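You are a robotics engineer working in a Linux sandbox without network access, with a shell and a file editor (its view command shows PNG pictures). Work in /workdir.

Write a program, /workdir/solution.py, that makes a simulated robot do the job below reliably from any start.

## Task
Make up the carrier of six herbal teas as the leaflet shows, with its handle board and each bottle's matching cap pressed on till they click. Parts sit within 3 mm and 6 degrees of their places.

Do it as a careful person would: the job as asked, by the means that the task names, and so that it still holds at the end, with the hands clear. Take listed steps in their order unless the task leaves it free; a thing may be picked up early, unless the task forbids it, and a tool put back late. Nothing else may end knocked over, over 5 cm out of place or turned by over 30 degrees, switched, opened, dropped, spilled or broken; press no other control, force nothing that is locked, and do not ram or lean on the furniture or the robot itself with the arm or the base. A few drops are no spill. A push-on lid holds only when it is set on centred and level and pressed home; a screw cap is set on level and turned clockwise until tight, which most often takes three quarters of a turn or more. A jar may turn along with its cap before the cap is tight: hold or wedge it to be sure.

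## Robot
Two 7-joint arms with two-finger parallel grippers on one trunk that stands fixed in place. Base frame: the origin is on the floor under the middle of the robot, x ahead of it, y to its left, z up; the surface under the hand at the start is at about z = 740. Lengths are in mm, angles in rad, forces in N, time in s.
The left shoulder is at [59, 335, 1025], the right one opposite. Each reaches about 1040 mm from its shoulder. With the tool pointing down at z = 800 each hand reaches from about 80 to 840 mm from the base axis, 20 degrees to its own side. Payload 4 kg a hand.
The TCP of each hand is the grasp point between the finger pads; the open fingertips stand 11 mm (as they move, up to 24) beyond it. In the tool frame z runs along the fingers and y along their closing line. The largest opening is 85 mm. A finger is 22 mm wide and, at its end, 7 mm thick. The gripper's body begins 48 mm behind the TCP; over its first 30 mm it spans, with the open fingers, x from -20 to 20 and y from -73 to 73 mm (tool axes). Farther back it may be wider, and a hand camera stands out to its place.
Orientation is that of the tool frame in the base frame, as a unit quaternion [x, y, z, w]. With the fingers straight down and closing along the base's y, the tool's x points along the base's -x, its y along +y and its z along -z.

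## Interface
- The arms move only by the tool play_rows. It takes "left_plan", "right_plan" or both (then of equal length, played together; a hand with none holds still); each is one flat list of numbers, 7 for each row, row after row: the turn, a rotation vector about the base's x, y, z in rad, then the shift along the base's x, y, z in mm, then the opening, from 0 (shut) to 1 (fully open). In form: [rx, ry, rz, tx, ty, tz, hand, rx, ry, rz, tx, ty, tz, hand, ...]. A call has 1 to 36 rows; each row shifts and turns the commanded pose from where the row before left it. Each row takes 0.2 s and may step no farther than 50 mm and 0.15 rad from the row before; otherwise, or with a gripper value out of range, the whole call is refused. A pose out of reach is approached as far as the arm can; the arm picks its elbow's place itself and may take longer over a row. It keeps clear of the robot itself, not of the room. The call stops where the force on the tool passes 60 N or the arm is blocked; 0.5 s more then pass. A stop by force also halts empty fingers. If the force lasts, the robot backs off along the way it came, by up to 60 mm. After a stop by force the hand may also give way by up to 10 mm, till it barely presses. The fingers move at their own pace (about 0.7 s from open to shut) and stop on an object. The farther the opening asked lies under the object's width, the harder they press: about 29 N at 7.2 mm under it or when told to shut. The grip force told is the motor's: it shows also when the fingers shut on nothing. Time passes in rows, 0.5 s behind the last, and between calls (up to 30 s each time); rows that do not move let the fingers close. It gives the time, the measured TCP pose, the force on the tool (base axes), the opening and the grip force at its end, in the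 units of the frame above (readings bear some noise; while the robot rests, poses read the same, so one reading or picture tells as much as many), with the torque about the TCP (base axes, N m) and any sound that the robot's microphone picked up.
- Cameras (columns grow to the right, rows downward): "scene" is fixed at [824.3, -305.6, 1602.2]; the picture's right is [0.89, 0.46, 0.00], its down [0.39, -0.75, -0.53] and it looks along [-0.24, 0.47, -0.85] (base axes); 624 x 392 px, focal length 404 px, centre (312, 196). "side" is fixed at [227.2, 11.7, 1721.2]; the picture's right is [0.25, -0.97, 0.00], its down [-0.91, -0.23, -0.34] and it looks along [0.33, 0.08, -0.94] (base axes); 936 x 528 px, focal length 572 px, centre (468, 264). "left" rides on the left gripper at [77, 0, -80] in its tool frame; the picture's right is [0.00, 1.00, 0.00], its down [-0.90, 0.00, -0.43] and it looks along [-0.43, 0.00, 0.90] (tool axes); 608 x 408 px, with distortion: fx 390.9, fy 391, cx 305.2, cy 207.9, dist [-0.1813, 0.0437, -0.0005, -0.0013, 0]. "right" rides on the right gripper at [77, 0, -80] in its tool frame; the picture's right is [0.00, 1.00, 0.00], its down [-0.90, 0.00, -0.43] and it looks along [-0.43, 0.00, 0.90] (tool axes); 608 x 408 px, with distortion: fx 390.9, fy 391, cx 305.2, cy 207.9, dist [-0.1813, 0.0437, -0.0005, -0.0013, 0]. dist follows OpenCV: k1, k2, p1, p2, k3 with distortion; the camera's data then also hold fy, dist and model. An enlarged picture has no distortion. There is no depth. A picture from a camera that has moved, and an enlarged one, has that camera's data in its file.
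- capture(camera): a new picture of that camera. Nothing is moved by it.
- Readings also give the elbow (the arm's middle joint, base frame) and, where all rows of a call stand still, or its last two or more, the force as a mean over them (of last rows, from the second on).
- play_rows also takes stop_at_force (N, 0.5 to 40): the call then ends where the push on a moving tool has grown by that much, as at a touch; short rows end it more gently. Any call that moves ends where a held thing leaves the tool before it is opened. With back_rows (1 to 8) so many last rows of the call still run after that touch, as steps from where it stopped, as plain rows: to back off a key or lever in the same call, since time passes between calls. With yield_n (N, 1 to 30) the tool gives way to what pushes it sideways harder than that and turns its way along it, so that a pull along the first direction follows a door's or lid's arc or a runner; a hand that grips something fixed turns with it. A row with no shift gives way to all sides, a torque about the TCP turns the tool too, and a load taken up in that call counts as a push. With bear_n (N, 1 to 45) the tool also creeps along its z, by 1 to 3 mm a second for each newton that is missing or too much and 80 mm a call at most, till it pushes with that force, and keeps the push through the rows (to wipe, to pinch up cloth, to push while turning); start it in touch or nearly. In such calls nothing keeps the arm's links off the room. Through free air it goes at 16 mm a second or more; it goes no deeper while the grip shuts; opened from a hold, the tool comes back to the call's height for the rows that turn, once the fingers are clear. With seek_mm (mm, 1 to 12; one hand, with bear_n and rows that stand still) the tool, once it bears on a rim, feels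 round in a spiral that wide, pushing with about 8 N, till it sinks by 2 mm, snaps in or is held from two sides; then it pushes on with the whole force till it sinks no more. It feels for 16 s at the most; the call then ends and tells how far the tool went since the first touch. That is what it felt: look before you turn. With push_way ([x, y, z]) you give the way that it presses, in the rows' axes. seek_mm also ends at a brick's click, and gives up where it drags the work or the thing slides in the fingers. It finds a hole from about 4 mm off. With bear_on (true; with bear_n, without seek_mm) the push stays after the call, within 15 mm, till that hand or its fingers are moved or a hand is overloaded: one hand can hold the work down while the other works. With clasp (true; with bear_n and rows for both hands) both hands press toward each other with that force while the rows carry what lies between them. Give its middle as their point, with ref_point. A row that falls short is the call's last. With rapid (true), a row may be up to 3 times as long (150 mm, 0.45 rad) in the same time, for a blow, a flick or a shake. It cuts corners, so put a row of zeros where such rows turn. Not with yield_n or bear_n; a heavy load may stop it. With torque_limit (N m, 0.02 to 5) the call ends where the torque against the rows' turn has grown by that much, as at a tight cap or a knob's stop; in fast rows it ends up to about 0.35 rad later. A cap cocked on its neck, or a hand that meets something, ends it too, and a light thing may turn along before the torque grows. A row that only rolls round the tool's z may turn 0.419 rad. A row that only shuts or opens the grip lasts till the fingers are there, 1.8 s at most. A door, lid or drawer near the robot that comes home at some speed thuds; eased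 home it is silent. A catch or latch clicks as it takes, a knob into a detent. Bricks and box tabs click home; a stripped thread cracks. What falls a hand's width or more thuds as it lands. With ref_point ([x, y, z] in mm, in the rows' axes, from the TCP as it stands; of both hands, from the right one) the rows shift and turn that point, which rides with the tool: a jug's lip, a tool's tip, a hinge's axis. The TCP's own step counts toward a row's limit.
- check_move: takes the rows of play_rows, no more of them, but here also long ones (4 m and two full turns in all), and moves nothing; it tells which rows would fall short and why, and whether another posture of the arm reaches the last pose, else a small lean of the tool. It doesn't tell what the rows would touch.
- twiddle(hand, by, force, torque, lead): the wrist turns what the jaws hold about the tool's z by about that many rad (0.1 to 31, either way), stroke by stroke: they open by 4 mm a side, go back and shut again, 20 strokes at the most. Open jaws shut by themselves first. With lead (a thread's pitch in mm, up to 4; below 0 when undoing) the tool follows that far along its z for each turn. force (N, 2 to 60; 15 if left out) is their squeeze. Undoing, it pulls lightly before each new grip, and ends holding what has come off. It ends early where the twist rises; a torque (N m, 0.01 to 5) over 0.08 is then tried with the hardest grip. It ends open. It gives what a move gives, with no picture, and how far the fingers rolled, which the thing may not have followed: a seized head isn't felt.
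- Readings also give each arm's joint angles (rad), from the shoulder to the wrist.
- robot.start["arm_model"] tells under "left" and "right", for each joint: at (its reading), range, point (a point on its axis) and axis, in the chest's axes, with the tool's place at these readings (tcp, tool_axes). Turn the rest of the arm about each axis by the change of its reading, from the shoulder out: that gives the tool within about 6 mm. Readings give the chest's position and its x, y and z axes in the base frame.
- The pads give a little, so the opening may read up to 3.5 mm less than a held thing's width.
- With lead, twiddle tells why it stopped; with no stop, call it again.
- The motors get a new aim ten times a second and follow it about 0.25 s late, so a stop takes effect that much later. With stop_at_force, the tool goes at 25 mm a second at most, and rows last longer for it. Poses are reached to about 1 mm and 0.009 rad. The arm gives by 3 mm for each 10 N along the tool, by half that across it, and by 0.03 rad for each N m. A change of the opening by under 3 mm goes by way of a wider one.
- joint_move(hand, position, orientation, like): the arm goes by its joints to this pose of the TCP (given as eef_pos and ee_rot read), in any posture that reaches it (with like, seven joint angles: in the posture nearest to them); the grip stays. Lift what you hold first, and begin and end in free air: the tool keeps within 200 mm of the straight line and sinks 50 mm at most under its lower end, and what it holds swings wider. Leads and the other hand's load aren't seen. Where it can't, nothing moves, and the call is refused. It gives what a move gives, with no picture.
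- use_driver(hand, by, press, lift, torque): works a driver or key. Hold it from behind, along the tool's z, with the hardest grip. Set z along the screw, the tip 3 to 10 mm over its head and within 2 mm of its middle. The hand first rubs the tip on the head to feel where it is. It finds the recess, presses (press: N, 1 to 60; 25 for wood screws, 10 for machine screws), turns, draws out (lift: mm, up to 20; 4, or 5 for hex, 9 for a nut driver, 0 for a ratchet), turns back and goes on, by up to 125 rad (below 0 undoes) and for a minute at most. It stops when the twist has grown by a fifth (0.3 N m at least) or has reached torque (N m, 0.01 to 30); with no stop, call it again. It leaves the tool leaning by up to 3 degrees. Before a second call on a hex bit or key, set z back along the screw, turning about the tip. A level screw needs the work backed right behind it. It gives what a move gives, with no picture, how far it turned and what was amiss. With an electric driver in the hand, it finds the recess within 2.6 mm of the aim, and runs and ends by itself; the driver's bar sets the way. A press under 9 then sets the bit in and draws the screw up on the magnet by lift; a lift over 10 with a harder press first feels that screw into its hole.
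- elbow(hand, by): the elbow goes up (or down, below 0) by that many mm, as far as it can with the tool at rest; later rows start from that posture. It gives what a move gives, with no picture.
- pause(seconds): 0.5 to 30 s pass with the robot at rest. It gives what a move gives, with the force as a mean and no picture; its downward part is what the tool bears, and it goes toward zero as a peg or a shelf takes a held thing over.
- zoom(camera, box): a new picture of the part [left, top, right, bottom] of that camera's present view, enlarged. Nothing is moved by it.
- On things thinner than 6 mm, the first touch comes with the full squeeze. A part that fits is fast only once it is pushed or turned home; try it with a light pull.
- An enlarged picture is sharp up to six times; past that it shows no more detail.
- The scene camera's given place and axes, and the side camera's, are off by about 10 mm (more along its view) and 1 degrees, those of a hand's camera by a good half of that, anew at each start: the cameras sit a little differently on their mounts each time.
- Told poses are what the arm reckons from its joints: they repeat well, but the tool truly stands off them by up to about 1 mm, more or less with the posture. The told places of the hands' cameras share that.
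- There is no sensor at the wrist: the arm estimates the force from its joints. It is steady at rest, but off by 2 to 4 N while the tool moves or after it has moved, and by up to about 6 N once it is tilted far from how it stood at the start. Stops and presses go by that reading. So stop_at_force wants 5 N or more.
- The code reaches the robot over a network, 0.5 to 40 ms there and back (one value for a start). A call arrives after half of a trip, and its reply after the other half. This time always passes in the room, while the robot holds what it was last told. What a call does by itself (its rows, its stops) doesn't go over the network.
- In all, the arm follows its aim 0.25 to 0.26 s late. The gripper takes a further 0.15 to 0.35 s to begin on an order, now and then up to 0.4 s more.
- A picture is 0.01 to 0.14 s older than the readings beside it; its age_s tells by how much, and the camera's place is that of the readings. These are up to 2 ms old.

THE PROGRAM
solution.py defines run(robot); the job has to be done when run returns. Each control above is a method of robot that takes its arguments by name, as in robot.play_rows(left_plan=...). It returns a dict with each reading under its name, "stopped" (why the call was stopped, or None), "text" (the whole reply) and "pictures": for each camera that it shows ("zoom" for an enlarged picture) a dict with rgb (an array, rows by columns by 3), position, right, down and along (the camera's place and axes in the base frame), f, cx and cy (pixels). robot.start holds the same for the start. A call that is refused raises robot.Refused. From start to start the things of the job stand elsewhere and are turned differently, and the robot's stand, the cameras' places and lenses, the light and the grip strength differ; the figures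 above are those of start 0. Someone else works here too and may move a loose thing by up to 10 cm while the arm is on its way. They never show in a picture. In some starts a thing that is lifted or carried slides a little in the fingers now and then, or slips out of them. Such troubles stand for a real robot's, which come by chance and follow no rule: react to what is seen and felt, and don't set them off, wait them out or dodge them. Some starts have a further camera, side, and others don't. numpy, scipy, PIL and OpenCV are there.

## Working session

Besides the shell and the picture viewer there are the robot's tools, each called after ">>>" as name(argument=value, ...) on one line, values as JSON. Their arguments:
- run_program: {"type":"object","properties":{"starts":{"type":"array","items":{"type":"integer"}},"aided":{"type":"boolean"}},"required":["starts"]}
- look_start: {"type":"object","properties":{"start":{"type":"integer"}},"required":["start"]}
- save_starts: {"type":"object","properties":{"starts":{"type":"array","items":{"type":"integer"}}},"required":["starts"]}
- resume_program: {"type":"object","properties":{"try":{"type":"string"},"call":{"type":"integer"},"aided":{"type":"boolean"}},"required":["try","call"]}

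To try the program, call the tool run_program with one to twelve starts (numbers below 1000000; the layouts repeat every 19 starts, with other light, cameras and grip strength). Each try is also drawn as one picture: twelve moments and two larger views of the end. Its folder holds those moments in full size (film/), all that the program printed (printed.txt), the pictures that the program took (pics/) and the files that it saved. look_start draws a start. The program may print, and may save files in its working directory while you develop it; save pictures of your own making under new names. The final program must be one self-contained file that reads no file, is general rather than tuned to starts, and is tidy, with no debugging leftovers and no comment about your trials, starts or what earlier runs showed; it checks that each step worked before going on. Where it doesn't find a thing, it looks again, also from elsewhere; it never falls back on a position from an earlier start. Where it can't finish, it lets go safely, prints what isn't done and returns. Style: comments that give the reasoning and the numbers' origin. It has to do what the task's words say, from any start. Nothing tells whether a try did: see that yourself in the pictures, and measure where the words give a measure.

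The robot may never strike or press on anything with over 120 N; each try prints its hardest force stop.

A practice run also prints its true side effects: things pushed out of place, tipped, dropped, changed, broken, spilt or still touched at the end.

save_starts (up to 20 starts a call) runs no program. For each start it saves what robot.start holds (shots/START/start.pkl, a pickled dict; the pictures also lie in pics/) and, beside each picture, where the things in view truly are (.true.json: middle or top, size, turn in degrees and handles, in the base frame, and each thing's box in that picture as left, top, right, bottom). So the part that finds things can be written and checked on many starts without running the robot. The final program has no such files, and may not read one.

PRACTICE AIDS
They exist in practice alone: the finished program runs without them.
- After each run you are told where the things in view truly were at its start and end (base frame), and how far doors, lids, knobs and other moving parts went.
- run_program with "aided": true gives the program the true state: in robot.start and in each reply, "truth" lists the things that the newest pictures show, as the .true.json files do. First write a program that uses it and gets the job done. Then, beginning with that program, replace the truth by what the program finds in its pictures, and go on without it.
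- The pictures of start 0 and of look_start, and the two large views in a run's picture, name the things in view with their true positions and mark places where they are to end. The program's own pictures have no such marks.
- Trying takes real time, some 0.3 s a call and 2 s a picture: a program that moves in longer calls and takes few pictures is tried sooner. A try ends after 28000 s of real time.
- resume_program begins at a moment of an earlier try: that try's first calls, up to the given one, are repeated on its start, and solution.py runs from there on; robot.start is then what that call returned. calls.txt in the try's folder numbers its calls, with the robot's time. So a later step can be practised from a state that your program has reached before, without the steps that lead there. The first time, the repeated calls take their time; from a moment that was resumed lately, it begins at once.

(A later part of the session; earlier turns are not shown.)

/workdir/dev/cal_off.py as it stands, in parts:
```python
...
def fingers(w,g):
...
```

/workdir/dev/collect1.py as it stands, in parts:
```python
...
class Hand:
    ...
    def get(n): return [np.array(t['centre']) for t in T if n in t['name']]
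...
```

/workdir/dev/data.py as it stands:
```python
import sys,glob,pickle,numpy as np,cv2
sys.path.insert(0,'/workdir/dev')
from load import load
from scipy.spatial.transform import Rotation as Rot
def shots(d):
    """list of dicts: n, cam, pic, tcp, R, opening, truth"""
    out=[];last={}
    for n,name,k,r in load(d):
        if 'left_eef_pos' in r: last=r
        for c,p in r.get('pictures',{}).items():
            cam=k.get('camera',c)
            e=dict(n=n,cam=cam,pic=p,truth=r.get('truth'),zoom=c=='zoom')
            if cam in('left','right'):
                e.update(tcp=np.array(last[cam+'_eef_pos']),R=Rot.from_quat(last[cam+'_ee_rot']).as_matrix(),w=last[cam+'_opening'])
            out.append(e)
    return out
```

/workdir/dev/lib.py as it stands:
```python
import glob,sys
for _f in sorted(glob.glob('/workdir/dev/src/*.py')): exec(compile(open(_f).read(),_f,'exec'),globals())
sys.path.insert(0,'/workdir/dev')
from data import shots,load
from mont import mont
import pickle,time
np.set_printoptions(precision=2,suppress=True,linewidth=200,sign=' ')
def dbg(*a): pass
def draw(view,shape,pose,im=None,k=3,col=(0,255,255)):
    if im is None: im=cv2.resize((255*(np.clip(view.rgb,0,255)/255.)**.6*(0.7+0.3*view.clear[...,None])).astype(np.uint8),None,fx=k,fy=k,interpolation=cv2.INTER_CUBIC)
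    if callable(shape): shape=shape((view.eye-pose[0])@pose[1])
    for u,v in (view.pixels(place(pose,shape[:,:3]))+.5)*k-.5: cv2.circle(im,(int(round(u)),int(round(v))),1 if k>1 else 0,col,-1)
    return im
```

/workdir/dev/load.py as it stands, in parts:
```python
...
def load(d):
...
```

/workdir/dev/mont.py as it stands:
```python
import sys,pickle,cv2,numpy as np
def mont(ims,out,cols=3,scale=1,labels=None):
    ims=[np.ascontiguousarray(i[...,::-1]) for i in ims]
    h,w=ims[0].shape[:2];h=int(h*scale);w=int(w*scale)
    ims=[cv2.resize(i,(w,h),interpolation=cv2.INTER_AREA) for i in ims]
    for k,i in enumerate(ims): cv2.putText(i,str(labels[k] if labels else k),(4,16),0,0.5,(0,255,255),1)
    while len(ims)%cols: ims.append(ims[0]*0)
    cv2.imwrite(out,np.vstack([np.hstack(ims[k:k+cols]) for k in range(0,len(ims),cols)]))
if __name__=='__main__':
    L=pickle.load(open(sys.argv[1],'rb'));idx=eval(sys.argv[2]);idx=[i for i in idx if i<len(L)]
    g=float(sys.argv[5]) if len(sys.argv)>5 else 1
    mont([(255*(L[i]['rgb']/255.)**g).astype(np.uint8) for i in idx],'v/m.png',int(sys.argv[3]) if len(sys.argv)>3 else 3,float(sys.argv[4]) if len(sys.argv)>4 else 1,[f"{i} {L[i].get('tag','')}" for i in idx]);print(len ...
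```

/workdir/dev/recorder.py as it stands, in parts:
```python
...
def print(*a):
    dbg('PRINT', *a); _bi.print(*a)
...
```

View /workdir/v/m.png

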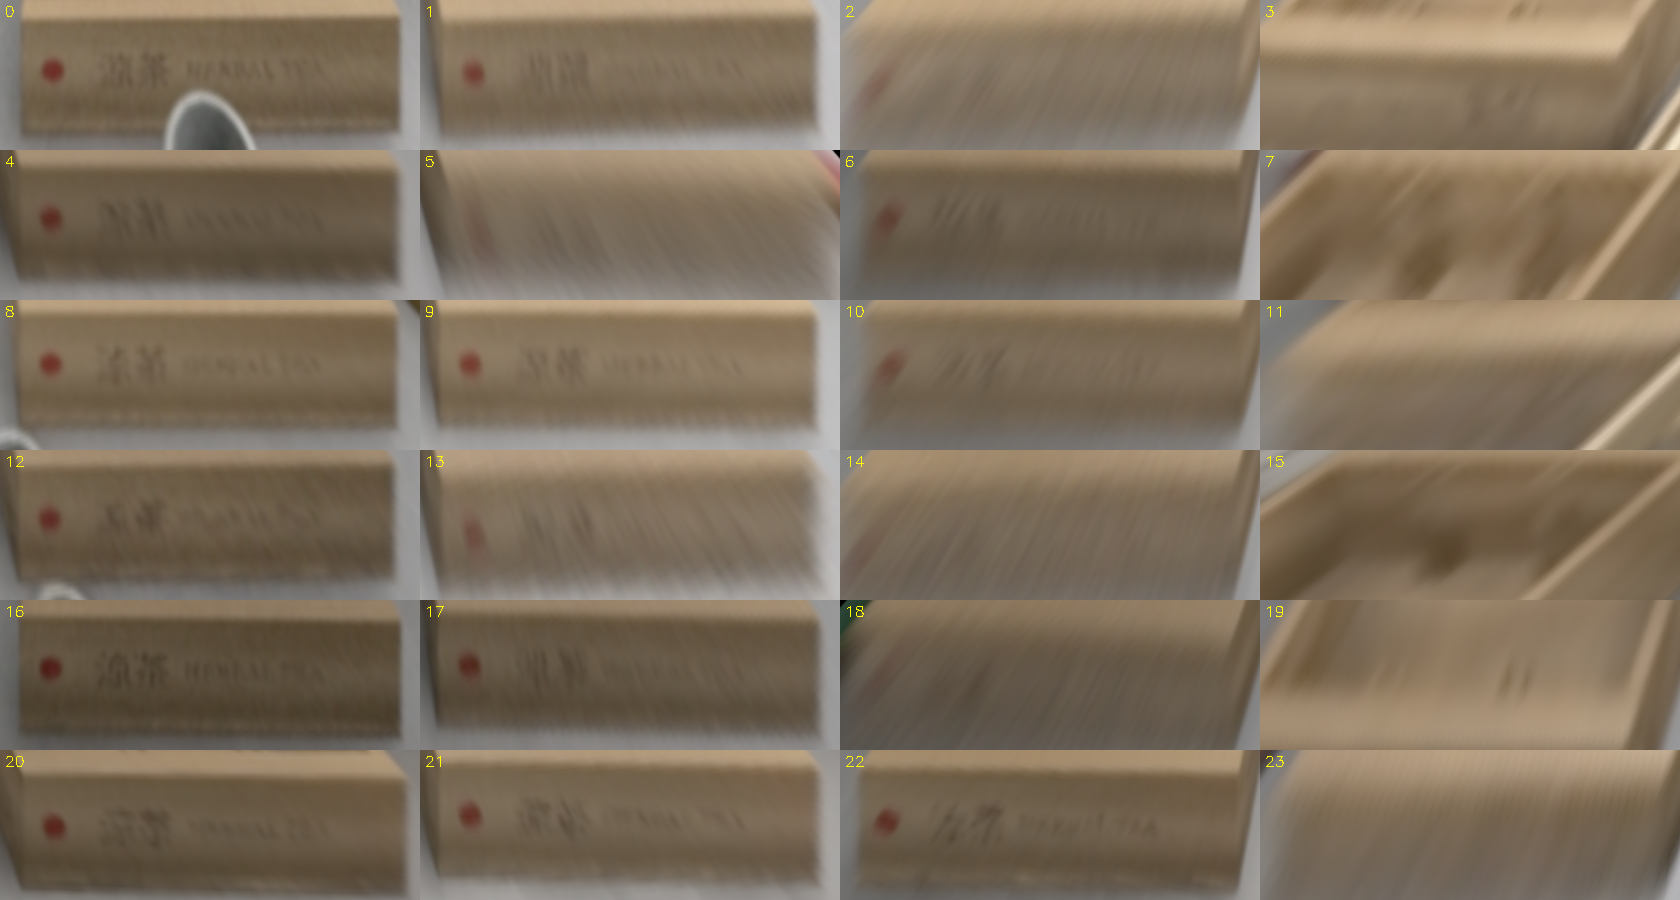

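```bash
cd /workdir && rm dev/src/* && cat > dev/src/00_head.py <<'E'
"""Makes up the carrier of six herbal teas in the leaflet's order: two dividers,
the handle board, the yellow, red and green bottles, then their caps.

Everything is found with the hands' cameras, each first trued against its own
fingers. A part is looked at again just before it is gripped, and the carrier
just before a part goes in. Parts are lowered by touch and checked by eye.
Lengths are in mm; yaw and tilt in degrees. A pose is (place, axes as columns).
"""
import copy

import cv2
import numpy as np
from scipy.spatial.transform import Rotation as Rot

UP = np.array([0.0, 0.0, 1.0])
TABLE = 740.0   # height of the worktop
WALL = 494.0    # y of the wall at the robot's left


class Setback(Exception):
    """A step did not go as meant; the job looks again and tries anew."""


# ---------------------------------------------------------------- poses

def spin(yaw):
    return Rot.from_euler('z', yaw, degrees=True).as_matrix()


def tool(yaw, tilt):
    """Tool axes: fingers down, camera on the far side, turned by yaw about the
    vertical, the wrist leaning back by tilt about the closing line."""
    return spin(yaw) @ Rot.from_euler('xy', [180, -tilt], degrees=True).as_matrix()


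def turn(vector):
    return Rot.from_rotvec(vector).as_matrix()


def rotvec(axes):
    return Rot.from_matrix(axes).as_rotvec()


def heading(vector):
    return np.degrees(np.arctan2(vector[1], vector[0]))


def place(pose, points):
    return pose[0] + np.asarray(points, float) @ pose[1].T


def join(outer, inner):
    return place(outer, inner[0]), outer[1] @ inner[1]


def undo(pose):
    return -pose[0] @ pose[1], pose[1].T


def at(x, y, z, yaw=0.0):
    return np.array([x, y, z], float), spin(yaw)


def raised(pose, height):
    return pose[0] + height * UP, pose[1]


def lattice(*spans):
    """All combinations of (limit, step) ranges; a 0 stands for no move."""
    axes = [np.arange(-s[0], s[0] + 1e-6, s[1]) if s else [0.0] for s in spans]
    return np.stack(np.meshgrid(*axes), -1).reshape(-1, len(spans))
E
cat > dev/src/20_vision.py <<'E'


# ---------------------------------------------------------------- pictures

# Mixes of red, green and blue in which a thing's edges stand out.
GREY, BLUE, WOOD = (1 / 3, 1 / 3, 1 / 3), (0, 0, 1), (1, 0, -1)
TINT = {'yellow': (0.6, 0.4, -1), 'red': (1, -0.5, -0.5), 'green': (-1.4, 1.4, 0)}


def colour_cast(pictures):
    """A camera's colour of grey: most of what it sees is the grey worktop."""
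    rgb = np.vstack([p['rgb'][::4, ::4].reshape(-1, 3) for p in pictures]).astype(float)
    rgb = rgb[(rgb.min(1) > 30) & (rgb.max(1) < 240) & (rgb.min(1) > 0.65 * rgb.max(1))]
    return np.median(rgb / rgb.mean(1, keepdims=True), 0)


class View:
    """A picture with its colour cast taken out, and its camera's pose."""

    def __init__(self, picture, cast, pose):
        self.lens = picture
        self.eye, self.axes = pose
        rgb = np.minimum(picture['rgb'] / cast, 255 / cast.max()).astype(np.float32)
        self.rgb = cv2.GaussianBlur(rgb, (0, 0), 0.7)
        self.clear = np.ones(rgb.shape[:2], np.float32)

    def pixels(self, points):
        d = (points - self.eye) @ self.axes
        x, y = (d[..., k] / np.maximum(d[..., 2], 1.0) for k in (0, 1))
        if 'dist' in self.lens:
            k1, k2, p1, p2, k3 = self.lens['dist']
            r2 = np.minimum(x * x + y * y, 2.0)
            k = 1 + r2 * (k1 + r2 * (k2 + r2 * k3))
            x, y = (x * k + 2 * p1 * x * y + p2 * (r2 + 2 * x * x),
                    y * k + p1 * (r2 + 2 * y * y) + 2 * p2 * x * y)
        f = self.lens['f']
        uv = np.stack([self.lens['cx'] + f * x, self.lens['cy'] + self.lens.get('fy', f) * y], -1)
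        return np.clip(uv, -9999, 9999)

    def across(self, points, tangents):
        """Pixels of edge points, and the edges' left in the picture."""
        uv = self.pixels(points)
        along = self.pixels(points + 0.2 * tangents) - uv
        return uv, along[..., ::-1] * [1, -1] / (np.linalg.norm(along, axis=-1, keepdims=True) + 1e-9)

    def scale(self, point):
        return self.lens['f'] / np.linalg.norm(point - self.eye)

    def read(self, image, uv):
        """The image's values at an array of pixels; 0 outside it."""
        grid = uv.reshape(-1, uv.shape[-2], 2).astype(np.float32)
        values = cv2.remap(image, grid[..., 0], grid[..., 1], cv2.INTER_LINEAR)
        return values.reshape(uv.shape[:-1] + image.shape[2:])

    def sees(self, uv):
        return self.read(self.clear, uv) > 0.999

    def colours(self, points):
        uv = self.pixels(points)
        return self.read(self.rgb, uv)[self.sees(uv)]

    def channel(self, mix):
        """One mix of the colours, or with None all three."""
        return self.rgb if mix is None else self.rgb @ np.array(mix, np.float32)

    def without(self, hulls):
        """The view less what these convex clouds of points cover."""
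        view = copy.copy(self)
        view.clear = self.clear.copy()
        for points in hulls:
            if ((points - self.eye) @ self.axes[:, 2]).min() > 5:
                cv2.fillConvexPoly(view.clear, cv2.convexHull(self.pixels(points).round().astype(np.int32)), 0)
        return view


def path(*corners, step=3.0):
    """Edge samples (point, tangent) along a line whose brighter side is on its left."""
    rows = []
    for a, b in zip(np.array(corners[:-1], float), np.array(corners[1:], float)):
        length = np.linalg.norm(b - a)
        n = max(1, int(length / step))
        rows += [np.r_[a + (b - a) * (k + 0.5) / n, (b - a) / length] for k in range(n)]
    return np.array(rows)


def ring(radius, z, sense=1):
    """A level circle's edge samples; sense 1 if it is brighter inside, -1 if outside."""
    a = np.arange(48) * 2 * np.pi / 48
    return np.c_[radius * np.cos(a), radius * np.sin(a), z + 0 * a,
                 -sense * np.sin(a), sense * np.cos(a), 0 * a]


def fit(views, edges, mix, pose, slack, reach=2.5):
    """Moves a pose till a shape's edges lie on those of the pictures. edges(eye)
    gives those seen from there, slack is how far the pose may be off along and
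    about its own axes (mm, rad), reach how far an edge is sought (mm).
    Gives the pose and the share of the edges in view that agree with it."""
    images = [view.channel(mix) for view in views]
    slack, moved = np.array(slack, float), np.zeros(6)
    for span in reach * np.array([1, 1, 0.6, 0.4, 0.25, 0, 0]):
        rows, gaps, weights, agree = [], [], [], []
        for view, image in zip(views, images):
            shape = edges(place(undo(pose), view.eye))
            points = place(pose, shape[:, :3])
            uv, left = view.across(points, shape[:, 3:] @ pose[1].T)
            scale = view.scale(points.mean(0))
            wide = max(2.0, max(span, 0.6) * scale)
            s = np.arange(-np.ceil(wide) - 1, np.ceil(wide) + 1.1, 0.5)
            line, along = uv[:, None] + left[:, None] * s[:, None], left[:, None, ::-1] * [-1, 1]
            profile = sum(view.read(image, line + k * along) for k in (-1, 0, 1)) / 3
            rise = profile[:, 2:] - profile[:, :-2]
            rise = np.linalg.norm(rise, axis=2) / 1.5 if mix is None else rise
            a, b, c, s = rise[:, :-2], rise[:, 1:-1], rise[:, 2:], s[2:-2]
            # A picture's grain makes steps of up to 1.5 grey levels a pixel.
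            peak = np.where((b >= a) & (b > c) & (b > 1.5), b, 0)
            best = np.arange(len(b)), np.argmax(np.sqrt(peak) * np.exp(-0.7 * (s / wide) ** 2), 1)
            gap = s[best[1]] + 0.25 * np.clip((a - c) / np.minimum(a - 2 * b + c, -1e-6), -2, 2)[best]
            seen = view.sees(uv + 2 * left) & view.sees(uv - 2 * left)
            pull = np.stack([((view.pixels(points + 0.1 * axis) - uv) * left).sum(1) / 0.1
                             for axis in pose[1].T], 1)
            rows.append(np.c_[pull, np.cross(shape[:, :3], pull)] / wide)
            gaps.append(gap / wide)
            weights.append(seen * peak[best] / (peak[best] + 4))
            agree.append(((np.abs(gap) < max(0.8, 0.5 * scale)) & (peak[best] > 0))[seen])
        rows, gaps, weights = np.vstack(rows) * slack, np.hstack(gaps), np.hstack(weights)
        step = np.zeros(6)
        for _ in range(4):
            # Edges further off than a third of the search count less and less.
            w = weights / (0.3 + (gaps - rows @ step) ** 2 / 0.3) ** 2
            step = np.linalg.solve((rows.T * w) @ rows + np.eye(6), (rows.T * w) @ gaps - moved)
        moved += step
        pose = join(pose, ((step * slack)[:3], turn((step * slack)[3:])))
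    agree = np.hstack(agree)
    return pose, agree.sum() / max(len(agree), 0.25 * len(shape))


def nudge(view, edges, mix, pose, ways):
    """The best for a shape of a set of moves, each (shift, turn) in the pose's own axes."""
    shape = edges(place(undo(pose), view.eye))
    shape = shape[::1 + len(shape) // 70]
    places, axes = place(pose, ways[:, :3]), pose[1] @ turn(ways[:, 3:])
    points, tangents = (np.einsum('kij,nj->kni', axes, shape[:, k:k + 3]) for k in (0, 3))
    uv, left = view.across(places[:, None] + points, tangents)
    wide = max(1.5, view.scale(place(pose, shape[:, :3].mean(0))))
    image = cv2.GaussianBlur(view.channel(mix), (0, 0), wide / 2)
    rise = view.read(image, uv + wide * left) - view.read(image, uv - wide * left)
    rise = np.linalg.norm(rise, axis=2) if mix is None else rise
    best = np.argmax((rise / (np.abs(rise) + 10) * view.sees(uv)).sum(1))
    return places[best], axes[best]


def search(views, shape, mix, foot, middle, half, yaws=(0.0,), count=16):
    """Seeks the level edges of a thing whose foot is at that height, within half
    (x, y) of a middle. All pictures are laid on the edges' plane, where only what
    lies in it coincides. Gives (score, pose), best first."""
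    step = 1.5
    rim = int(np.linalg.norm(shape[:, :2], axis=1).max() / step) + 2
    x, y = (m + step * np.arange(-int(h / step) - rim, int(h / step) + rim + 1)
            for m, h in zip(middle[:2], np.broadcast_to(half, 2)))
    grid = np.stack([*np.meshgrid(x, y, indexing='ij'), np.full((len(x), len(y)), foot + shape[0, 2])], -1)
    slope, seen = np.zeros((len(x), len(y), 2), np.float32), np.zeros((len(x), len(y)), np.float32)
    for view in views:
        uv = view.pixels(grid.astype(np.float32))
        rise = np.stack(np.gradient(cv2.GaussianBlur(view.read(view.channel(mix), uv), (0, 0), 0.8)), -1)
        valid = cv2.erode(view.sees(uv).astype(np.uint8), np.ones((5, 5), np.uint8))
        slope += valid[..., None] * rise / (np.linalg.norm(rise, axis=2, keepdims=True) + 2.5)
        seen += valid
    slope /= np.maximum(seen, 1)[..., None]
    best, best_yaw = np.zeros(seen.shape), np.zeros(seen.shape)
    for yaw in yaws:
        points, along = (shape[:, k:k + 3] @ spin(yaw).T for k in (0, 3))
        stamp = np.zeros((2 * rim + 1, 2 * rim + 1, 3), np.float32)
        np.add.at(stamp, tuple((points[:, :2] / step).round().astype(int).T + rim),
                  np.c_[-along[:, 1], along[:, 0], np.ones(len(shape))] / len(shape))
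        score = sum(cv2.filter2D(slope[..., k], -1, stamp[..., k]) for k in (0, 1))
        score /= np.maximum(0.7, cv2.filter2D(np.minimum(seen, 1), -1, stamp[..., 2]))
        best_yaw[score > best], best = yaw, np.maximum(best, score)
    best, found = best[rim:-rim, rim:-rim].copy(), []
    while len(found) < count and best.max() > 0.25:
        i, j = np.unravel_index(np.argmax(best), best.shape)
        found.append((best[i, j], at(x[i + rim], y[j + rim], foot, best_yaw[i + rim, j + rim])))
        cv2.circle(best, (int(j), int(i)), 16, 0, -1)
    return found


def hues(rgb):
    """Hue (degrees, red at 0, from -90) and saturation of rows of colours."""
    if not len(rgb):
        return np.zeros(0), np.zeros(0)
    hsv = cv2.cvtColor(np.asarray(rgb, np.float32)[None], cv2.COLOR_RGB2HSV)[0]
    return (hsv[:, 0] + 90) % 360 - 90, hsv[:, 1]


def shares(rgb):
    """How much of these colours is yellow, red, green and grey. The wood's hue is
    30, the caps' are 42, 2 and 140; a gleam pales them but keeps the hue."""
    hue, sat = hues(rgb)
    kinds = {'yellow': (hue > 34) & (hue < 56) & (sat > 0.35), 'red': (np.abs(hue - 2) < 17) & (sat > 0.3),
             'green': (hue > 95) & (hue < 175) & (sat > 0.13), 'wood': (hue > 19) & (hue < 37) & (sat > 0.15),
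             'grey': sat < 0.13}
    return {name: found.sum() / max(1, len(hue)) for name, found in kinds.items()}
E
cat > dev/src/30_hand.py <<'E'


# ---------------------------------------------------------------- the arms

# A hand's camera in its tool frame as it is meant to be mounted: place; right, down, along.
LENS = np.array([77.0, 0.0, -80.0]), np.array([[0, 1, 0], [-0.9026, 0, -0.4305], [-0.4305, 0, 0.9026]]).T
WIDE = 85.0


def tip(opening):
    """How far the fingertips stand beyond the TCP: they swing on links 57 mm long."""
    return 10.8 + np.sqrt(57.15 ** 2 - (opening / 2 - 5) ** 2) - 43.04


def pad_edges(eye):
    """Edges of the wide-open black pads (22 x 38 mm) and of their light backing."""
    y, z = 43.0, tip(WIDE)
    one = np.vstack([path((10.7, y + 1.5, z - 5), (10.7, y + 1.5, z - 36), step=1),
                     path((10.7, y + 6.65, z - 36), (10.7, y + 6.65, z - 14), step=1),
                     path((10.7, y + 3, z - 37.76), (10.7, y + 6, z - 37.76), step=0.5),
                     path((-6.5, y, z), (6.5, y, z), step=1),
                     path((-11.4, y, z - 36), (-11.4, y, z - 6), step=1)])
    return np.vstack([one, one * [1, -1, 1, -1, 1, -1]])


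def skin(solid, step=12.0):
    """Points on a solid: (middle, half sizes, whether it is round about its z)."""
    middle, half, is_round = solid
    axes = [np.linspace(-1, 1, int(2 * h / step) + 2) for h in half]
    points = np.stack(np.meshgrid(*axes), -1).reshape(-1, 3)
    points = points[np.abs(points).max(1) > 0.999]
    if is_round:
        flat = points[:, :2]
        flat *= np.abs(flat).max(1, keepdims=True) / (np.linalg.norm(flat, axis=1, keepdims=True) + 1e-9)
    return np.array(middle) + points * half


def finger_hulls(opening):
    """Each pad and each link, with a little to spare, in the tool frame."""
    y, z = opening / 2, tip(opening)
    pad = [(x, b, c) for x in (-12, 12) for b, c in
           ((y - 0.5, z), (y + 8, z), (y + 14, z - 15), (y + 14, z - 40), (y - 0.5, z - 40))]
    link = [(x, b, c) for x in (-15, 16) for b, c in
            ((y + 4, z - 38), (y + 20, z - 32), (y + 32, z - 39), (y / 2 + 58, -48),
             (y / 2 + 58, -62), (y / 2 + 4, -62))]
    return [np.array(hull) * [1, side, 1] for hull in (pad, link) for side in (1, -1)]


def hand_points(opening):
    """Points all over the hand and wrist, in the tool frame."""
    points = [hull[k] + share * (hull[j] - hull[k]) for hull in finger_hulls(opening)
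              for k in range(len(hull)) for j in range(k) for share in (0, 0.33, 0.67, 1)]
    body = [((0, 0, -68), (20, 73, 20), False), ((0, 0, -109), (38, 38, 21), True),
            ((-42, 0, -100), (13, 14, 22), False), ((82, 0, -97), (19, 14, 19), False),
            ((41, 0, -145), (41, 46, 15), False), ((0, 0, -200), (47, 47, 70), True)]
    return np.vstack([np.unique(np.round(np.array(points) / 1.5) * 1.5, axis=0)] + [skin(s, 18) for s in body])


class Hand:
    """One arm with its camera. Rows move the commanded pose, which the robot keeps
    from call to call and follows with a small chance error. So that pose, the aim,
    is kept here too: steering by the readings would add one such error to the next."""

    def __init__(self, robot, side):
        self.robot, self.side = robot, side
        model = robot.start['arm_model'][side]
        joints = np.array(model['point'])
        self.shoulder = joints[1] + robot.start['chest position']
        self.stretch = np.linalg.norm(joints[3] - joints[1]) + np.linalg.norm(joints[5] - joints[3])
        self.length = np.linalg.norm(model['tcp'] - joints[5])
        self.skew = np.zeros(3), np.eye(3)
        self.lens, self.cast = LENS, np.ones(3)
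        self.load = self.hold = None        # the thing held, and its pose in the tool frame
        self.clicked, self.moves = False, 0
        self.read(robot.start)
        self.aim, self.ask = self.pose, self.opening

    def read(self, reply):
        side = self.side
        self.told = (np.array(reply[side + '_eef_pos'], float),
                     Rot.from_quat(reply[side + '_ee_rot']).as_matrix())
        self.pose = self.told[0] + self.skew[0], self.skew[1] @ self.told[1]
        self.opening = float(reply[side + '_opening'])
        self.joints = reply[side + '_joint angles']
        self.stopped = reply.get('stopped')

    def spare(self, pose):
        """How much reach is left at a pose; the last 10 mm of stretch are too slack to use."""
        return self.stretch - 10 - np.linalg.norm(pose[0] - self.length * pose[1][:, 2] - self.shoulder)

    def within_reach(self, pose):
        """The pose, its wrist leaning toward the shoulder as far as it must to get there."""
        for _ in range(25):
            if self.spare(pose) >= 0:
                break
            axis = np.cross(pose[1][:, 2], pose[0] - self.shoulder)
            pose = pose[0], turn(0.02 * axis / np.linalg.norm(axis)) @ pose[1]
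        return pose

    def play(self, steps, **options):
        """Plays (turn, shift) rows; True if they all ran."""
        for k in range(0, len(steps), 36):
            part = steps[k:k + 36]
            plan = [float(v) for twist, shift in part for v in (*twist, *shift, min(1.0, self.ask / WIDE))]
            reply = self.robot.play_rows(**{self.side + '_plan': plan}, **options)
            self.read(reply)
            self.clicked |= any(line.startswith('heard') and ('snap' in line or 'click' in line)
                                for line in reply['text'].splitlines())
            if self.stopped:
                # After a touch the aim stays on the rows' line, else it is the reading.
                way = sum(shift for _, shift in part)
                if 'line' in self.stopped and np.any(way) and not any(np.any(twist) for twist, _ in part):
                    self.aim = self.aim[0] + way * ((self.pose[0] - self.aim[0]) @ way) / (way @ way), self.aim[1]
                else:
                    self.aim, self.moves = self.pose, 1
                return False
            for twist, shift in part:
                self.aim = self.aim[0] + shift, turn(twist) @ self.aim[1]
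        return True

    def go(self, *poses, opening=None, pace=45.0):
        """Goes through free air by straight legs, eased at their ends, at pace mm a row."""
        self.ask = self.ask if opening is None else opening
        steps = []
        for start, goal in zip((self.aim,) + poses, poses):
            shift, twist = goal[0] - start[0], rotvec(goal[1] @ start[1].T)
            rows = max(np.linalg.norm(shift) / pace, np.linalg.norm(twist) / (pace * 0.003))
            share = np.ones(int(np.ceil(rows + 1.0)) if rows > 0.4 else 1)
            share[[0, -1]] = 0.5
            steps += [(twist * s, shift * s) for s in share / share.sum()]
        if not self.play(steps):
            raise Setback('a move was stopped: ' + self.stopped)
        off, askew = self.pose[0] - self.aim[0], rotvec(self.pose[1] @ self.aim[1].T)
        if np.linalg.norm(off) > 4.0 or np.linalg.norm(askew) > 0.04:
            self.aim, self.moves = self.pose, 1
            raise Setback('the arm fell short')
        # The aim began as one reading: a running mean of the later ones trues it.
        self.moves += 1
        share = max(0.15, 1.0 / (self.moves + 1))
        self.aim = self.aim[0] + share * off, turn(share * askew) @ self.aim[1]

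    def feel(self, force, *legs, way=-UP):
        """Moves by legs of (mm, mm a row) until a touch; True if it touched."""
        steps = []
        for length, pace in legs:
            n = int(np.ceil(length / pace))
            steps += [(np.zeros(3), way * length / n) for _ in range(n)]
        return not self.play(steps, stop_at_force=force)

    def grip(self, opening):
        self.ask = opening
        self.play([(np.zeros(3), np.zeros(3))] * 2)

    def picture(self):
        return self.robot.capture(camera=self.side)['pictures'][self.side]

    def calibrate(self, pictures):
        """The camera sits up to 2 cm and a degree off its mount. The open fingers,
        which it always sees, show where it is. True if they were made out."""
        self.cast = colour_cast(pictures)
        views = [View(picture, self.cast, LENS) for picture in pictures]
        ways = lattice((18, 1.5), (18, 1.5), (27, 3), 0, 0, 0)
        fits = [fit(views, pad_edges, GREY, nudge(view, pad_edges, GREY, at(0, 0, 0), ways),
                    (5, 5, 5, 0.02, 0.02, 0.02), 3) for view in views[-2:]]
        pose, agree = max(fits, key=lambda found: found[1])
        self.lens = join(undo(pose), LENS)
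        dbg('calib', self.side, agree, self.lens[0] - LENS[0], self.cast)
        return agree > 0.7

    def view(self, picture):
        """A picture as a view from the trued camera, less the fingers."""
        told = np.array(picture['position']), np.column_stack([picture[k] for k in ('right', 'down', 'along')])
        pose = join((told[0], Rot.from_matrix(told[1]).as_matrix()), undo(LENS))
        view = View(picture, self.cast, join(pose, self.lens))
        view.tool = pose
        return view.without([place(pose, hull) for hull in finger_hulls(self.opening)])

    def look(self):
        """A new view. The camera's told place and the tool's differ by a millimetre
        or so with the posture; the aim is kept in the camera's reckoning."""
        view = self.view(self.picture())
        self.aim = self.aim[0] + view.tool[0] - self.pose[0], view.tool[1] @ self.pose[1].T @ self.aim[1]
        self.skew = view.tool[0] - self.told[0], view.tool[1] @ self.told[1].T
        self.pose = view.tool
        return view

    def carrying(self, pose):
        """The tool's pose that brings the load to a pose."""
        return join(pose, undo(self.hold))
E
cat > dev/src/40_things.py <<'E'


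# ---------------------------------------------------------------- the parts
# Each has its origin in the middle of its foot and its z up; a board's x runs along it.
# The carrier's x points away from the robot and its y to the left. Sizes are measured.

FLOOR = 8.0     # the carrier's floor
HEIGHT = {'carrier': 62.0, 'divider': 66.0, 'handle': 170.0, 'bottle': 124.0, 'cap': 14.5}
WIDTH = {'divider': 5.0, 'handle': 5.0, 'bottle': 31.0, 'cap': 38.0}     # between the pads
SOLIDS = {
    'carrier': [((0, 0, 31), (65.5, 95.5, 31), False)],
    'rack': [((0, 0, 9), (57, 50, 9), False)],
    'divider': [((0, 0, 33), (56.5, 2.5, 33), False)],
    'handle': [((0, 0, 41), (86.5, 2.5, 41), False), ((0, 0, 104), (76, 2.5, 22), False),
               ((0, 0, 148), (56, 2.5, 22), False)],
    'bottle': [((0, 0, 48), (25.5, 25.5, 48), True), ((0, 0, 110), (18, 18, 14), True)],
    'cap': [((0, 0, 7.25), (19, 19, 7.25), True)]}
# One half of a board's outline (x, z), from the foot up to the middle of the top.
OUTLINE = {
    'divider': [(56.5, 0), (56.5, 66), (5.5, 66), (3.25, 61), (3.25, 33)],
    'handle': [(86.5, 0), (86.5, 68), (56, 126), (56, 156), (54.9, 161.4), (51.9, 165.9),
               (47.4, 168.9), (42, 170), (0, 170)]}
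RIM = np.vstack([path(*[(x * a, y * b, 62) for a, b in ((1, -1), (1, 1), (-1, 1), (-1, -1), (1, -1))][::sense])
                 for x, y, sense in ((65.5, 95.5, 1), (57.5, 87.5, -1))])
MOUTH, TEA_LINE = ring(13.07, 124, -1), ring(18.5, 101.5)     # inside the lip; the white neck's foot
CAP_TOP = ring(18.95, 14.5)


def board_edges(kind, eye):
    """The edges of a board's narrow faces, which are lit from above, as far as they face the eye."""
    rows = []
    for side in (1, -1):
        corners = np.array([(side * x, 0, z) for x, z in OUTLINE[kind]], float)
        facing = [side * np.cross(b - a, eye - a)[1] > 0.15 * np.linalg.norm(b - a) * np.linalg.norm(eye - a)
                  and b[0] * side < a[0] * side and b[2] >= a[2] for a, b in zip(corners, corners[1:])]
        y = np.array([0, 2.5 * side, 0])
        for k in np.nonzero(facing)[0]:
            a, b = corners[k], corners[k + 1]
            rows += [path(a + y, b + y), path(b - y, a - y)]
            if not facing[k - 1]:
                rows.append(path(a - 0.7 * y, a + 0.7 * y, step=0.5))
            if b[0] and not facing[k + 1]:
                rows.append(path(b + 0.7 * y, b - 0.7 * y, step=0.5))
    return np.vstack(rows) if rows else path((-9, 2.5, 0), (9, 2.5, 0))


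def bottle_edges(eye):
    """The mouth, and the neck's foot where the collar (radius 17.8, 10 mm higher) doesn't hide it."""
    past = TEA_LINE[:, :2] + (eye[:2] - TEA_LINE[:, :2]) * 10 / max(20.0, eye[2] - 101.5)
    return np.vstack([MOUTH, TEA_LINE[np.linalg.norm(past, axis=1) > 18.4]])


def cap_outline(eye):
    """A cap against what is behind it: the foot on the eye's side, the top on the other."""
    near = CAP_TOP[:, :2] @ eye[:2] > 18.95 ** 2
    return CAP_TOP - np.outer(near, [0, 0, 14.5, 0, 0, 0])


class Thing:
    def __init__(self, kind, pose, colour=None):
        self.kind, self.pose, self.colour = kind, pose, colour
        self.mix = TINT[colour] if kind == 'cap' else BLUE if kind == 'bottle' else WOOD
        self.seat = None        # its pose in the carrier, once it is in

    def __str__(self):
        return ' '.join(filter(None, (self.colour, self.kind)))

    def edges(self, eye):
        if self.kind in OUTLINE:
            return board_edges(self.kind, eye)
        return bottle_edges(eye) if self.kind == 'bottle' else RIM if self.kind == 'carrier' else CAP_TOP

    def hulls(self, above=-np.inf):
        """Its solids as clouds of points, as far as they stand above a height."""
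        clouds = [place(self.pose, skin(solid)) for solid in SOLIDS[self.kind]]
        return [np.maximum(c, [-np.inf, -np.inf, above]) for c in clouds if c[:, 2].max() > above + 3]

    def gap(self, points):
        """The least distance of points from it; below 0 if one is inside."""
        local, least = place(undo(self.pose), points), np.inf
        for middle, half, is_round in SOLIDS[self.kind]:
            d = np.abs(local - middle)
            if is_round:
                d[:, 0], d[:, 1] = np.hypot(d[:, 0], d[:, 1]), 0
            d -= half
            least = min(least, (np.linalg.norm(np.maximum(d, 0), axis=1) + np.minimum(d.max(1), 0)).min())
        return least

    def fitted(self, views, pose=None, rise=1.5):
        """Its pose in the views, standing level, and how well that agrees."""
        yaw = 0.0 if self.kind in ('bottle', 'cap') else 0.03
        return fit(views, self.edges, self.mix, pose or self.pose, (3, 3, rise, 0, 0, yaw))

    def tint(self, views):
        """The shares of colours on a cap's top, or on a bottle's shoulder and label's borders."""
        found = []
        for view in views:
            eye = place(undo(self.pose), view.eye)
            if self.kind == 'cap':
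                points = np.vstack([ring(r, 14.5)[:, :3] for r in (3, 7, 11, 15)])
            else:
                points = np.vstack([ring(r, z)[:, :3] for r, z in ((21, 98), (22.5, 95), (25.3, 73.5), (25.3, 22.5))])
                # The shoulder slopes; the label is only clear from 20 degrees off the vertical.
                points = points[points[:, :2] @ eye[:2] / 25 - 25 > np.where(points[:, 2] > 90, -10, 0.35 * eye[2] - 25)]
            if len(points):
                found.append(view.colours(place(self.pose, points)))
        return shares(np.vstack(found) if found else [])


def find_carrier(views, middle, half, yaws):
    best = None, 0.55
    for _, pose in search(views, RIM, WOOD, TABLE, middle, half, yaws, 2):
        carrier = Thing('carrier', pose)
        carrier.pose, agree = carrier.fitted(views)
        dbg('carrier?', carrier.pose[0], agree)
        best = max(best, (carrier, agree), key=lambda found: found[1])
    return best[0]


def find_boards(views, kind, middle, half):
    """Boards that stand in the rack, whose plate is 4 mm thick."""
    top = board_edges(kind, 999 * UP)
    top = top[top[:, 2] == HEIGHT[kind]]
    found = []
    for score, pose in search(views, top, WOOD, TABLE + 4, middle, half, np.arange(-45, 46, 2.0), 4):
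        board = Thing(kind, pose)
        pose = nudge(min(views, key=lambda v: np.linalg.norm(v.eye - board.pose[0])), board.edges, WOOD, pose,
                     lattice((9, 1), 0, 0, 0, 0, 0))
        board.pose, agree = board.fitted(views, pose)
        dbg(kind + '?', board.pose[0], score, agree)
        if score > 0.5 and agree > 0.5 and all(np.linalg.norm(b.pose[0] - pose[0]) > 30 for b in found):
            found.append(board)
    return found


def find_bottles(views, middle, half):
    found = []
    for score, pose in search(views, MOUTH, BLUE, TABLE, middle, half, count=24):
        bottle = Thing('bottle', pose)
        bottle.pose, agree = bottle.fitted(views)
        tint = bottle.tint(views)
        dbg('bottle?', bottle.pose[0], '%.2f %.2f' % (score, agree), {k: round(float(v), 2) for k, v in tint.items()})
        # The green bottles' tea is nearly black: only their labels have the colour.
        if score > 0.5 and agree > 0.6 and tint['grey'] < 0.7:
            bottle.colour = max(('yellow', 'red', 'green'), key=lambda c: tint[c] + (0.25 if c == 'green' else 0))
            found.append((agree, bottle))
    return [bottle for _, bottle in sorted(found, key=lambda f: -f[0])]


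def find_caps(views, colour, middle, half):
    """Discs of the cap's size that are evenly of its colour and lie on the grey worktop:
    the leaflet's printed caps have brown round them, another job's plug has slots."""
    found = []
    for score, pose in search(views, CAP_TOP, TINT[colour], TABLE, middle, half, count=8):
        cap = Thing('cap', pose, colour)
        near = sorted((v for v in views if v.sees(v.pixels(place(pose, CAP_TOP[:, :3]))).mean() > 0.7),
                      key=lambda v: -Thing('cap', pose, colour).tint([v])[colour])[:2]
        if not near:
            continue
        cap.pose, agree = cap.fitted(near)
        top = near[0].colours(place(cap.pose, np.vstack([ring(r, 14.5)[:, :3] for r in (3, 6, 9, 12)]))).sum(1)
        even = np.percentile(top, 3) / np.median(top)
        around = shares(near[0].colours(place(cap.pose, ring(28, 7)[:, :3])))['grey']
        dbg(colour, 'cap?', cap.pose[0], '%.2f %.2f tint %.2f even %.2f around %.2f' % (score, agree, cap.tint(near[:1])[colour], even, around))
        if agree > 0.6 and cap.tint(near[:1])[colour] > 0.8 and even > 0.8 and around > 0.35:
            found.append(cap)
    return found
E
cat > dev/off.py <<'E'
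from lib import *
class Fake:
    def __init__(s,start): s.start=start
def views(d):
    S=shots(d);start=load(d)[0][3];out={}
    for cam,ns in(('left',(0,11,13,15,17,21)),('right',(0,2,4,6))):
        V=[s for s in S if s['cam']==cam];h=Hand(Fake(start),cam)
        h.calibrate([s['pic'] for s in V if s['n'] in ns])
        for s in V:
            h.opening=s['w'];out[s['n'] or cam]=h.view(s['pic'])
    return out,S[0]['truth']
E
cat > dev/t_det.py <<'E'
from off import *
import lib
if len(sys.argv)>1: lib.dbg=print
def show(name,found,T):
    o=[]
    for f in found:
        key={'bottle':f'{f.colour} tea','cap':f'{f.colour} bottle cap'}.get(f.kind,f.kind)
        G=[np.array(t['centre'][:2]) for t in T if key in t['name']];e=min(np.linalg.norm(f.pose[0][:2]-g) for g in G)
        o.append('%.1f'%e if e<6 else 'WRONG %s@%d,%d'%(f,*f.pose[0][:2]))
    return f'{name}[{len(found)}] '+' '.join(o)
for d in sorted(glob.glob('runs/008_*'))[:int(sys.argv[1]) if len(sys.argv)>1 else 99]:
    V,T=views(d);S=[V[n] for n in(13,15,17,19,21)];t0=time.time()
    print(d[-2:],show('carrier',[find_carrier(S,(620,120),(180,220),np.arange(-45,46,1.5))],T),show('div',find_boards(S,'divider',(720,-80),130),T),show('handle',find_boards(S,'handle',(720,-80),130),T),
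      show('bottle',find_bottles(S,(600,150),(280,350)),T),show('cap',sum((find_caps(S,c,(600,50),(280,400)) for c in TINT),[]),T),'%.1fs'%(time.time()-t0))
E
python dev/t_det.py 1 && python dev/t_det.py
```

```text
calib left 0.9887152777777778 [ 5.23  3.76 -5.99] [ 0.97  1.    1.02]
calib right 1.0 [-2.95 -0.61  3.88] [ 0.98  1.    1.02]
carrier? [ 671.07  120.93  739.81] 0.9505851755526658
carrier? [ 665.09   91.57  739.47] 0.46296296296296297
divider? [748.8  -34.95 743.84] 0.7402809262275696 0.9303482587064676
divider? [748.76 -74.86 744.08] 0.7226446866989136 0.9850746268656716
divider? [810.7  -34.85 743.88] 0.40194302797317505 0.4739583333333333
divider? [735.01 -34.95 744.04] 0.39452600479125977 0.5789473684210527
handle? [ 749.57 -114.85  744.38] 0.8228679895401001 0.6535947712418301
handle? [ 735.84 -114.76  744.48] 0.7248619198799133 0.2971246006389776
handle? [732.91 -84.36 745.03] 0.6372188329696655 0.15633423180592992
handle? [627.02  -2.29 743.62] 0.6242803931236267 0.1901639344262295
bottle? [ 459.65  211.32  741.62] 0.93 1.00 {'yellow': 0.79, 'red': 0.0, 'green': 0.0, 'wood': 0.51, 'grey': 0.05}
bottle? [ 537.96  289.9   740.55] 0.92 1.00 {'yellow': 0.0, 'red': 0.05, 'green': 0.11, 'wood': 0.17, 'grey': 0.51}
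bottle? [ 608.81  374.8   740.02] 0.91 0.99 {'yellow': 0.0, 'red': 0.92, 'green': 0.0, 'wood': 0.01, 'grey': 0.0}
bottle? [437.03 -53.16 740.46] 0.91 0.36 {'yellow': 0.0, 'red': 0.11, 'green': 0.0, 'wood': 0.0, 'grey': 0.89}
bottle? [ 803.84  372.48  740.59] 0.91 1.00 {'yellow': 0.91, 'red': 0.0, 'green': 0.0, 'wood': 0.52, 'grey': 0.0}
bottle? [ 710.11  313.53  740.3 ] 0.91 0.89 {'yellow': 0.0, 'red': 0.94, 'green': 0.0, 'wood': 0.02, 'grey': 0.0}
bottle? [456.03 -99.94 740.36] 0.91 0.32 {'yellow': 0.0, 'red': 0.0, 'green': 0.0, 'wood': 0.0, 'grey': 1.0}
bottle? [ 534.72  173.25  741.04] 0.90 1.00 {'yellow': 0.03, 'red': 0.01, 'green': 0.2, 'wood': 0.31, 'grey': 0.2}
bottle? [ 476.96   23.98  740.21] 0.87 0.21 {'yellow': 0.03, 'red': 0.0, 'green': 0.0, 'wood': 0.0, 'grey': 0.97}
bottle? [ 510.16 -144.86  740.38] 0.86 0.33 {'yellow': 0.0, 'red': 0.0, 'green': 0.01, 'wood': 0.0, 'grey': 0.99}
bottle? [532.34 -34.26 740.7 ] 0.81 0.22 {'yellow': 0.0, 'red': 0.22, 'green': 0.0, 'wood': 0.0, 'grey': 0.75}
bottle? [ 437.37   55.59  740.37] 0.81 0.32 {'yellow': 0.04, 'red': 0.0, 'green': 0.0, 'wood': 0.0, 'grey': 0.96}
bottle? [ 474.    244.45  739.8 ] 0.67 0.20 {'yellow': 0.09, 'red': 0.0, 'green': 0.0, 'wood': 0.06, 'grey': 0.82}
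bottle? [ 477.37  132.12  738.93] 0.59 0.25 {'yellow': 0.0, 'red': 0.0, 'green': 0.0, 'wood': 0.0, 'grey': 1.0}
bottle? [ 530.65  316.58  739.76] 0.57 0.30 {'yellow': 0.0, 'red': 0.01, 'green': 0.0, 'wood': 0.01, 'grey': 0.94}
bottle? [ 520.54  210.1   740.2 ] 0.56 0.20 {'yellow': 0.01, 'red': 0.0, 'green': 0.02, 'wood': 0.04, 'grey': 0.9}
bottle? [708.23  -2.99 740.42] 0.55 0.21 {'yellow': 0.02, 'red': 0.0, 'green': 0.0, 'wood': 0.39, 'grey': 0.61}
bottle? [ 587.04  217.78  739.82] 0.52 0.20 {'yellow': 0.0, 'red': 0.0, 'green': 0.0, 'wood': 0.07, 'grey': 0.93}
bottle? [852.88 -63.69 739.62] 0.52 0.30 {'yellow': 0.13, 'red': 0.07, 'green': 0.0, 'wood': 0.51, 'grey': 0.32}
bottle? [ 522.83  233.05  740.2 ] 0.50 0.26 {'yellow': 0.0, 'red': 0.01, 'green': 0.05, 'wood': 0.01, 'grey': 0.92}
bottle? [ 699.98 -112.34  741.82] 0.50 0.27 {'yellow': 0.04, 'red': 0.0, 'green': 0.0, 'wood': 0.87, 'grey': 0.12}
bottle? [852.98 -91.12 739.81] 0.49 0.29 {'yellow': 0.05, 'red': 0.2, 'green': 0.05, 'wood': 0.4, 'grey': 0.27}
bottle? [ 782.08  356.55  739.89] 0.47 0.26 {'yellow': 0.18, 'red': 0.0, 'green': 0.0, 'wood': 0.15, 'grey': 0.72}
bottle? [ 836.92   33.52  739.41] 0.47 0.29 {'yellow': 0.0, 'red': 0.0, 'green': 0.0, 'wood': 0.15, 'grey': 0.83}
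yellow cap? [ 466.58   59.98  740.25] 0.92 0.95 tint 1.00 even 0.98 around 1.00
yellow cap? [ 436.22 -115.67  740.13] 0.91 1.00 tint 1.00 even 0.98 around 1.00
yellow cap? [545.85 -22.84 739.92] 0.84 0.99 tint 0.00 even 0.97 around 1.00
yellow cap? [409.61 -49.5  739.62] 0.83 1.00 tint 0.00 even 0.96 around 1.00
yellow cap? [867.91 -57.43 740.72] 0.38 0.31 tint 0.54 even 0.64 around 0.54
yellow cap? [ 451.24  213.2   739.35] 0.37 0.25 tint 0.83 even 0.96 around 0.40
yellow cap? [ 799.37  365.6   739.81] 0.37 0.21 tint 0.58 even 0.81 around 0.73
yellow cap? [ 607.97  368.52  739.87] 0.35 0.23 tint 0.00 even 0.60 around 0.79
red cap? [ 466.6    59.99  740.44] 0.89 0.94 tint 0.00 even 0.98 around 1.00
red cap? [545.83 -22.85 739.96] 0.89 1.00 tint 1.00 even 0.97 around 1.00
red cap? [ 436.21 -115.74  740.03] 0.89 1.00 tint 0.00 even 0.98 around 1.00
red cap? [409.51 -49.42 739.46] 0.89 1.00 tint 1.00 even 0.96 around 1.00
red cap? [ 609.21  368.69  740.18] 0.36 0.17 tint 0.66 even 0.59 around 0.81
red cap? [868.6  -56.92 740.02] 0.34 0.32 tint 0.00 even 0.71 around 0.67
red cap? [ 799.93  365.51  739.5 ] 0.33 0.23 tint 0.00 even 0.82 around 0.73
red cap? [ 450.85  213.63  739.33] 0.32 0.21 tint 0.00 even 0.91 around 0.54
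green cap? [ 799.53 -304.89  739.37] 0.90 0.52 tint 1.00 even 0.71 around 1.00
green cap? [ 513.38 -180.05  738.86] 0.84 0.94 tint 1.00 even 0.98 around 1.00
green cap? [ 588.11 -135.16  737.83] 0.83 0.97 tint 1.00 even 0.97 around 1.00
green cap? [840.63 -99.72 739.78] 0.32 0.31 tint 0.00 even 0.81 around 0.44
green cap? [423.3  -81.45 739.86] 0.28 0.15 tint 0.00 even 0.96 around 0.65
green cap? [674.86 -93.09 739.24] 0.25 0.19 tint 0.00 even 0.59 around 0.54
22 carrier[1] 0.1 div[2] 0.2 0.3 handle[1] 0.6 bottle[6] 0.5 0.1 0.5 0.4 0.3 0.5 cap[6] 0.4 1.3 0.2 0.8 1.1 0.9 5.6s
22 carrier[1] 0.1 div[2] 0.2 0.3 handle[1] 0.6 bottle[6] 0.5 0.1 0.5 0.4 0.3 0.5 cap[6] 0.4 1.3 0.2 0.8 1.1 0.9 6.5s
23 carrier[1] 0.5 div[2] 0.5 0.5 handle[1] 0.5 bottle[6] 1.4 1.6 0.3 0.5 0.9 1.2 cap[6] 0.5 1.4 0.4 0.8 1.2 1.2 6.2s
25 carrier[1] 0.6 div[2] 0.5 0.6 handle[1] 1.1 bottle[6] 0.5 0.8 0.5 0.9 0.6 0.7 cap[6] 1.2 0.5 0.5 0.2 0.4 0.7 5.1s
27 carrier[1] 1.6 div[2] 2.0 1.8 handle[1] 1.4 bottle[6] 1.7 1.2 1.7 1.1 1.4 2.0 cap[6] 2.2 1.4 1.2 1.5 1.7 1.2 4.9s
28 carrier[1] 0.6 div[2] 0.5 0.3 handle[1] 0.7 bottle[6] 0.5 1.0 0.7 0.3 0.7 0.8 cap[6] 0.9 0.3 0.1 0.4 1.1 0.4 6.8s
29 carrier[1] 0.8 div[2] 0.5 0.2 handle[1] 0.8 bottle[5] 1.1 0.3 0.7 1.2 0.5 cap[6] 0.3 1.0 0.3 0.2 1.0 1.2 5.2s
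30 carrier[1] 0.9 div[2] 0.8 0.7 handle[1] 0.8 bottle[6] 1.3 0.9 0.7 0.6 1.2 1.0 cap[6] 0.3 0.7 1.1 1.4 0.9 0.9 4.6s
33 carrier[1] 2.4 div[2] 2.2 2.4 handle[1] 1.2 bottle[6] 2.1 2.5 4.0 2.9 2.5 2.9 cap[6] 2.1 2.6 2.0 2.4 1.8 2.1 4.8s
35 carrier[1] 0.6 div[2] 0.3 0.4 handle[1] 0.7 bottle[6] 1.1 0.8 0.3 0.7 1.1 0.6 cap[5] 0.4 1.0 0.8 0.6 0.9 4.7s
36 carrier[1] 0.3 div[2] 0.7 0.7 handle[1] 1.2 bottle[5] 0.7 0.8 1.2 0.5 1.0 cap[6] 0.6 0.6 1.0 1.0 1.2 1.5 5.6s
```

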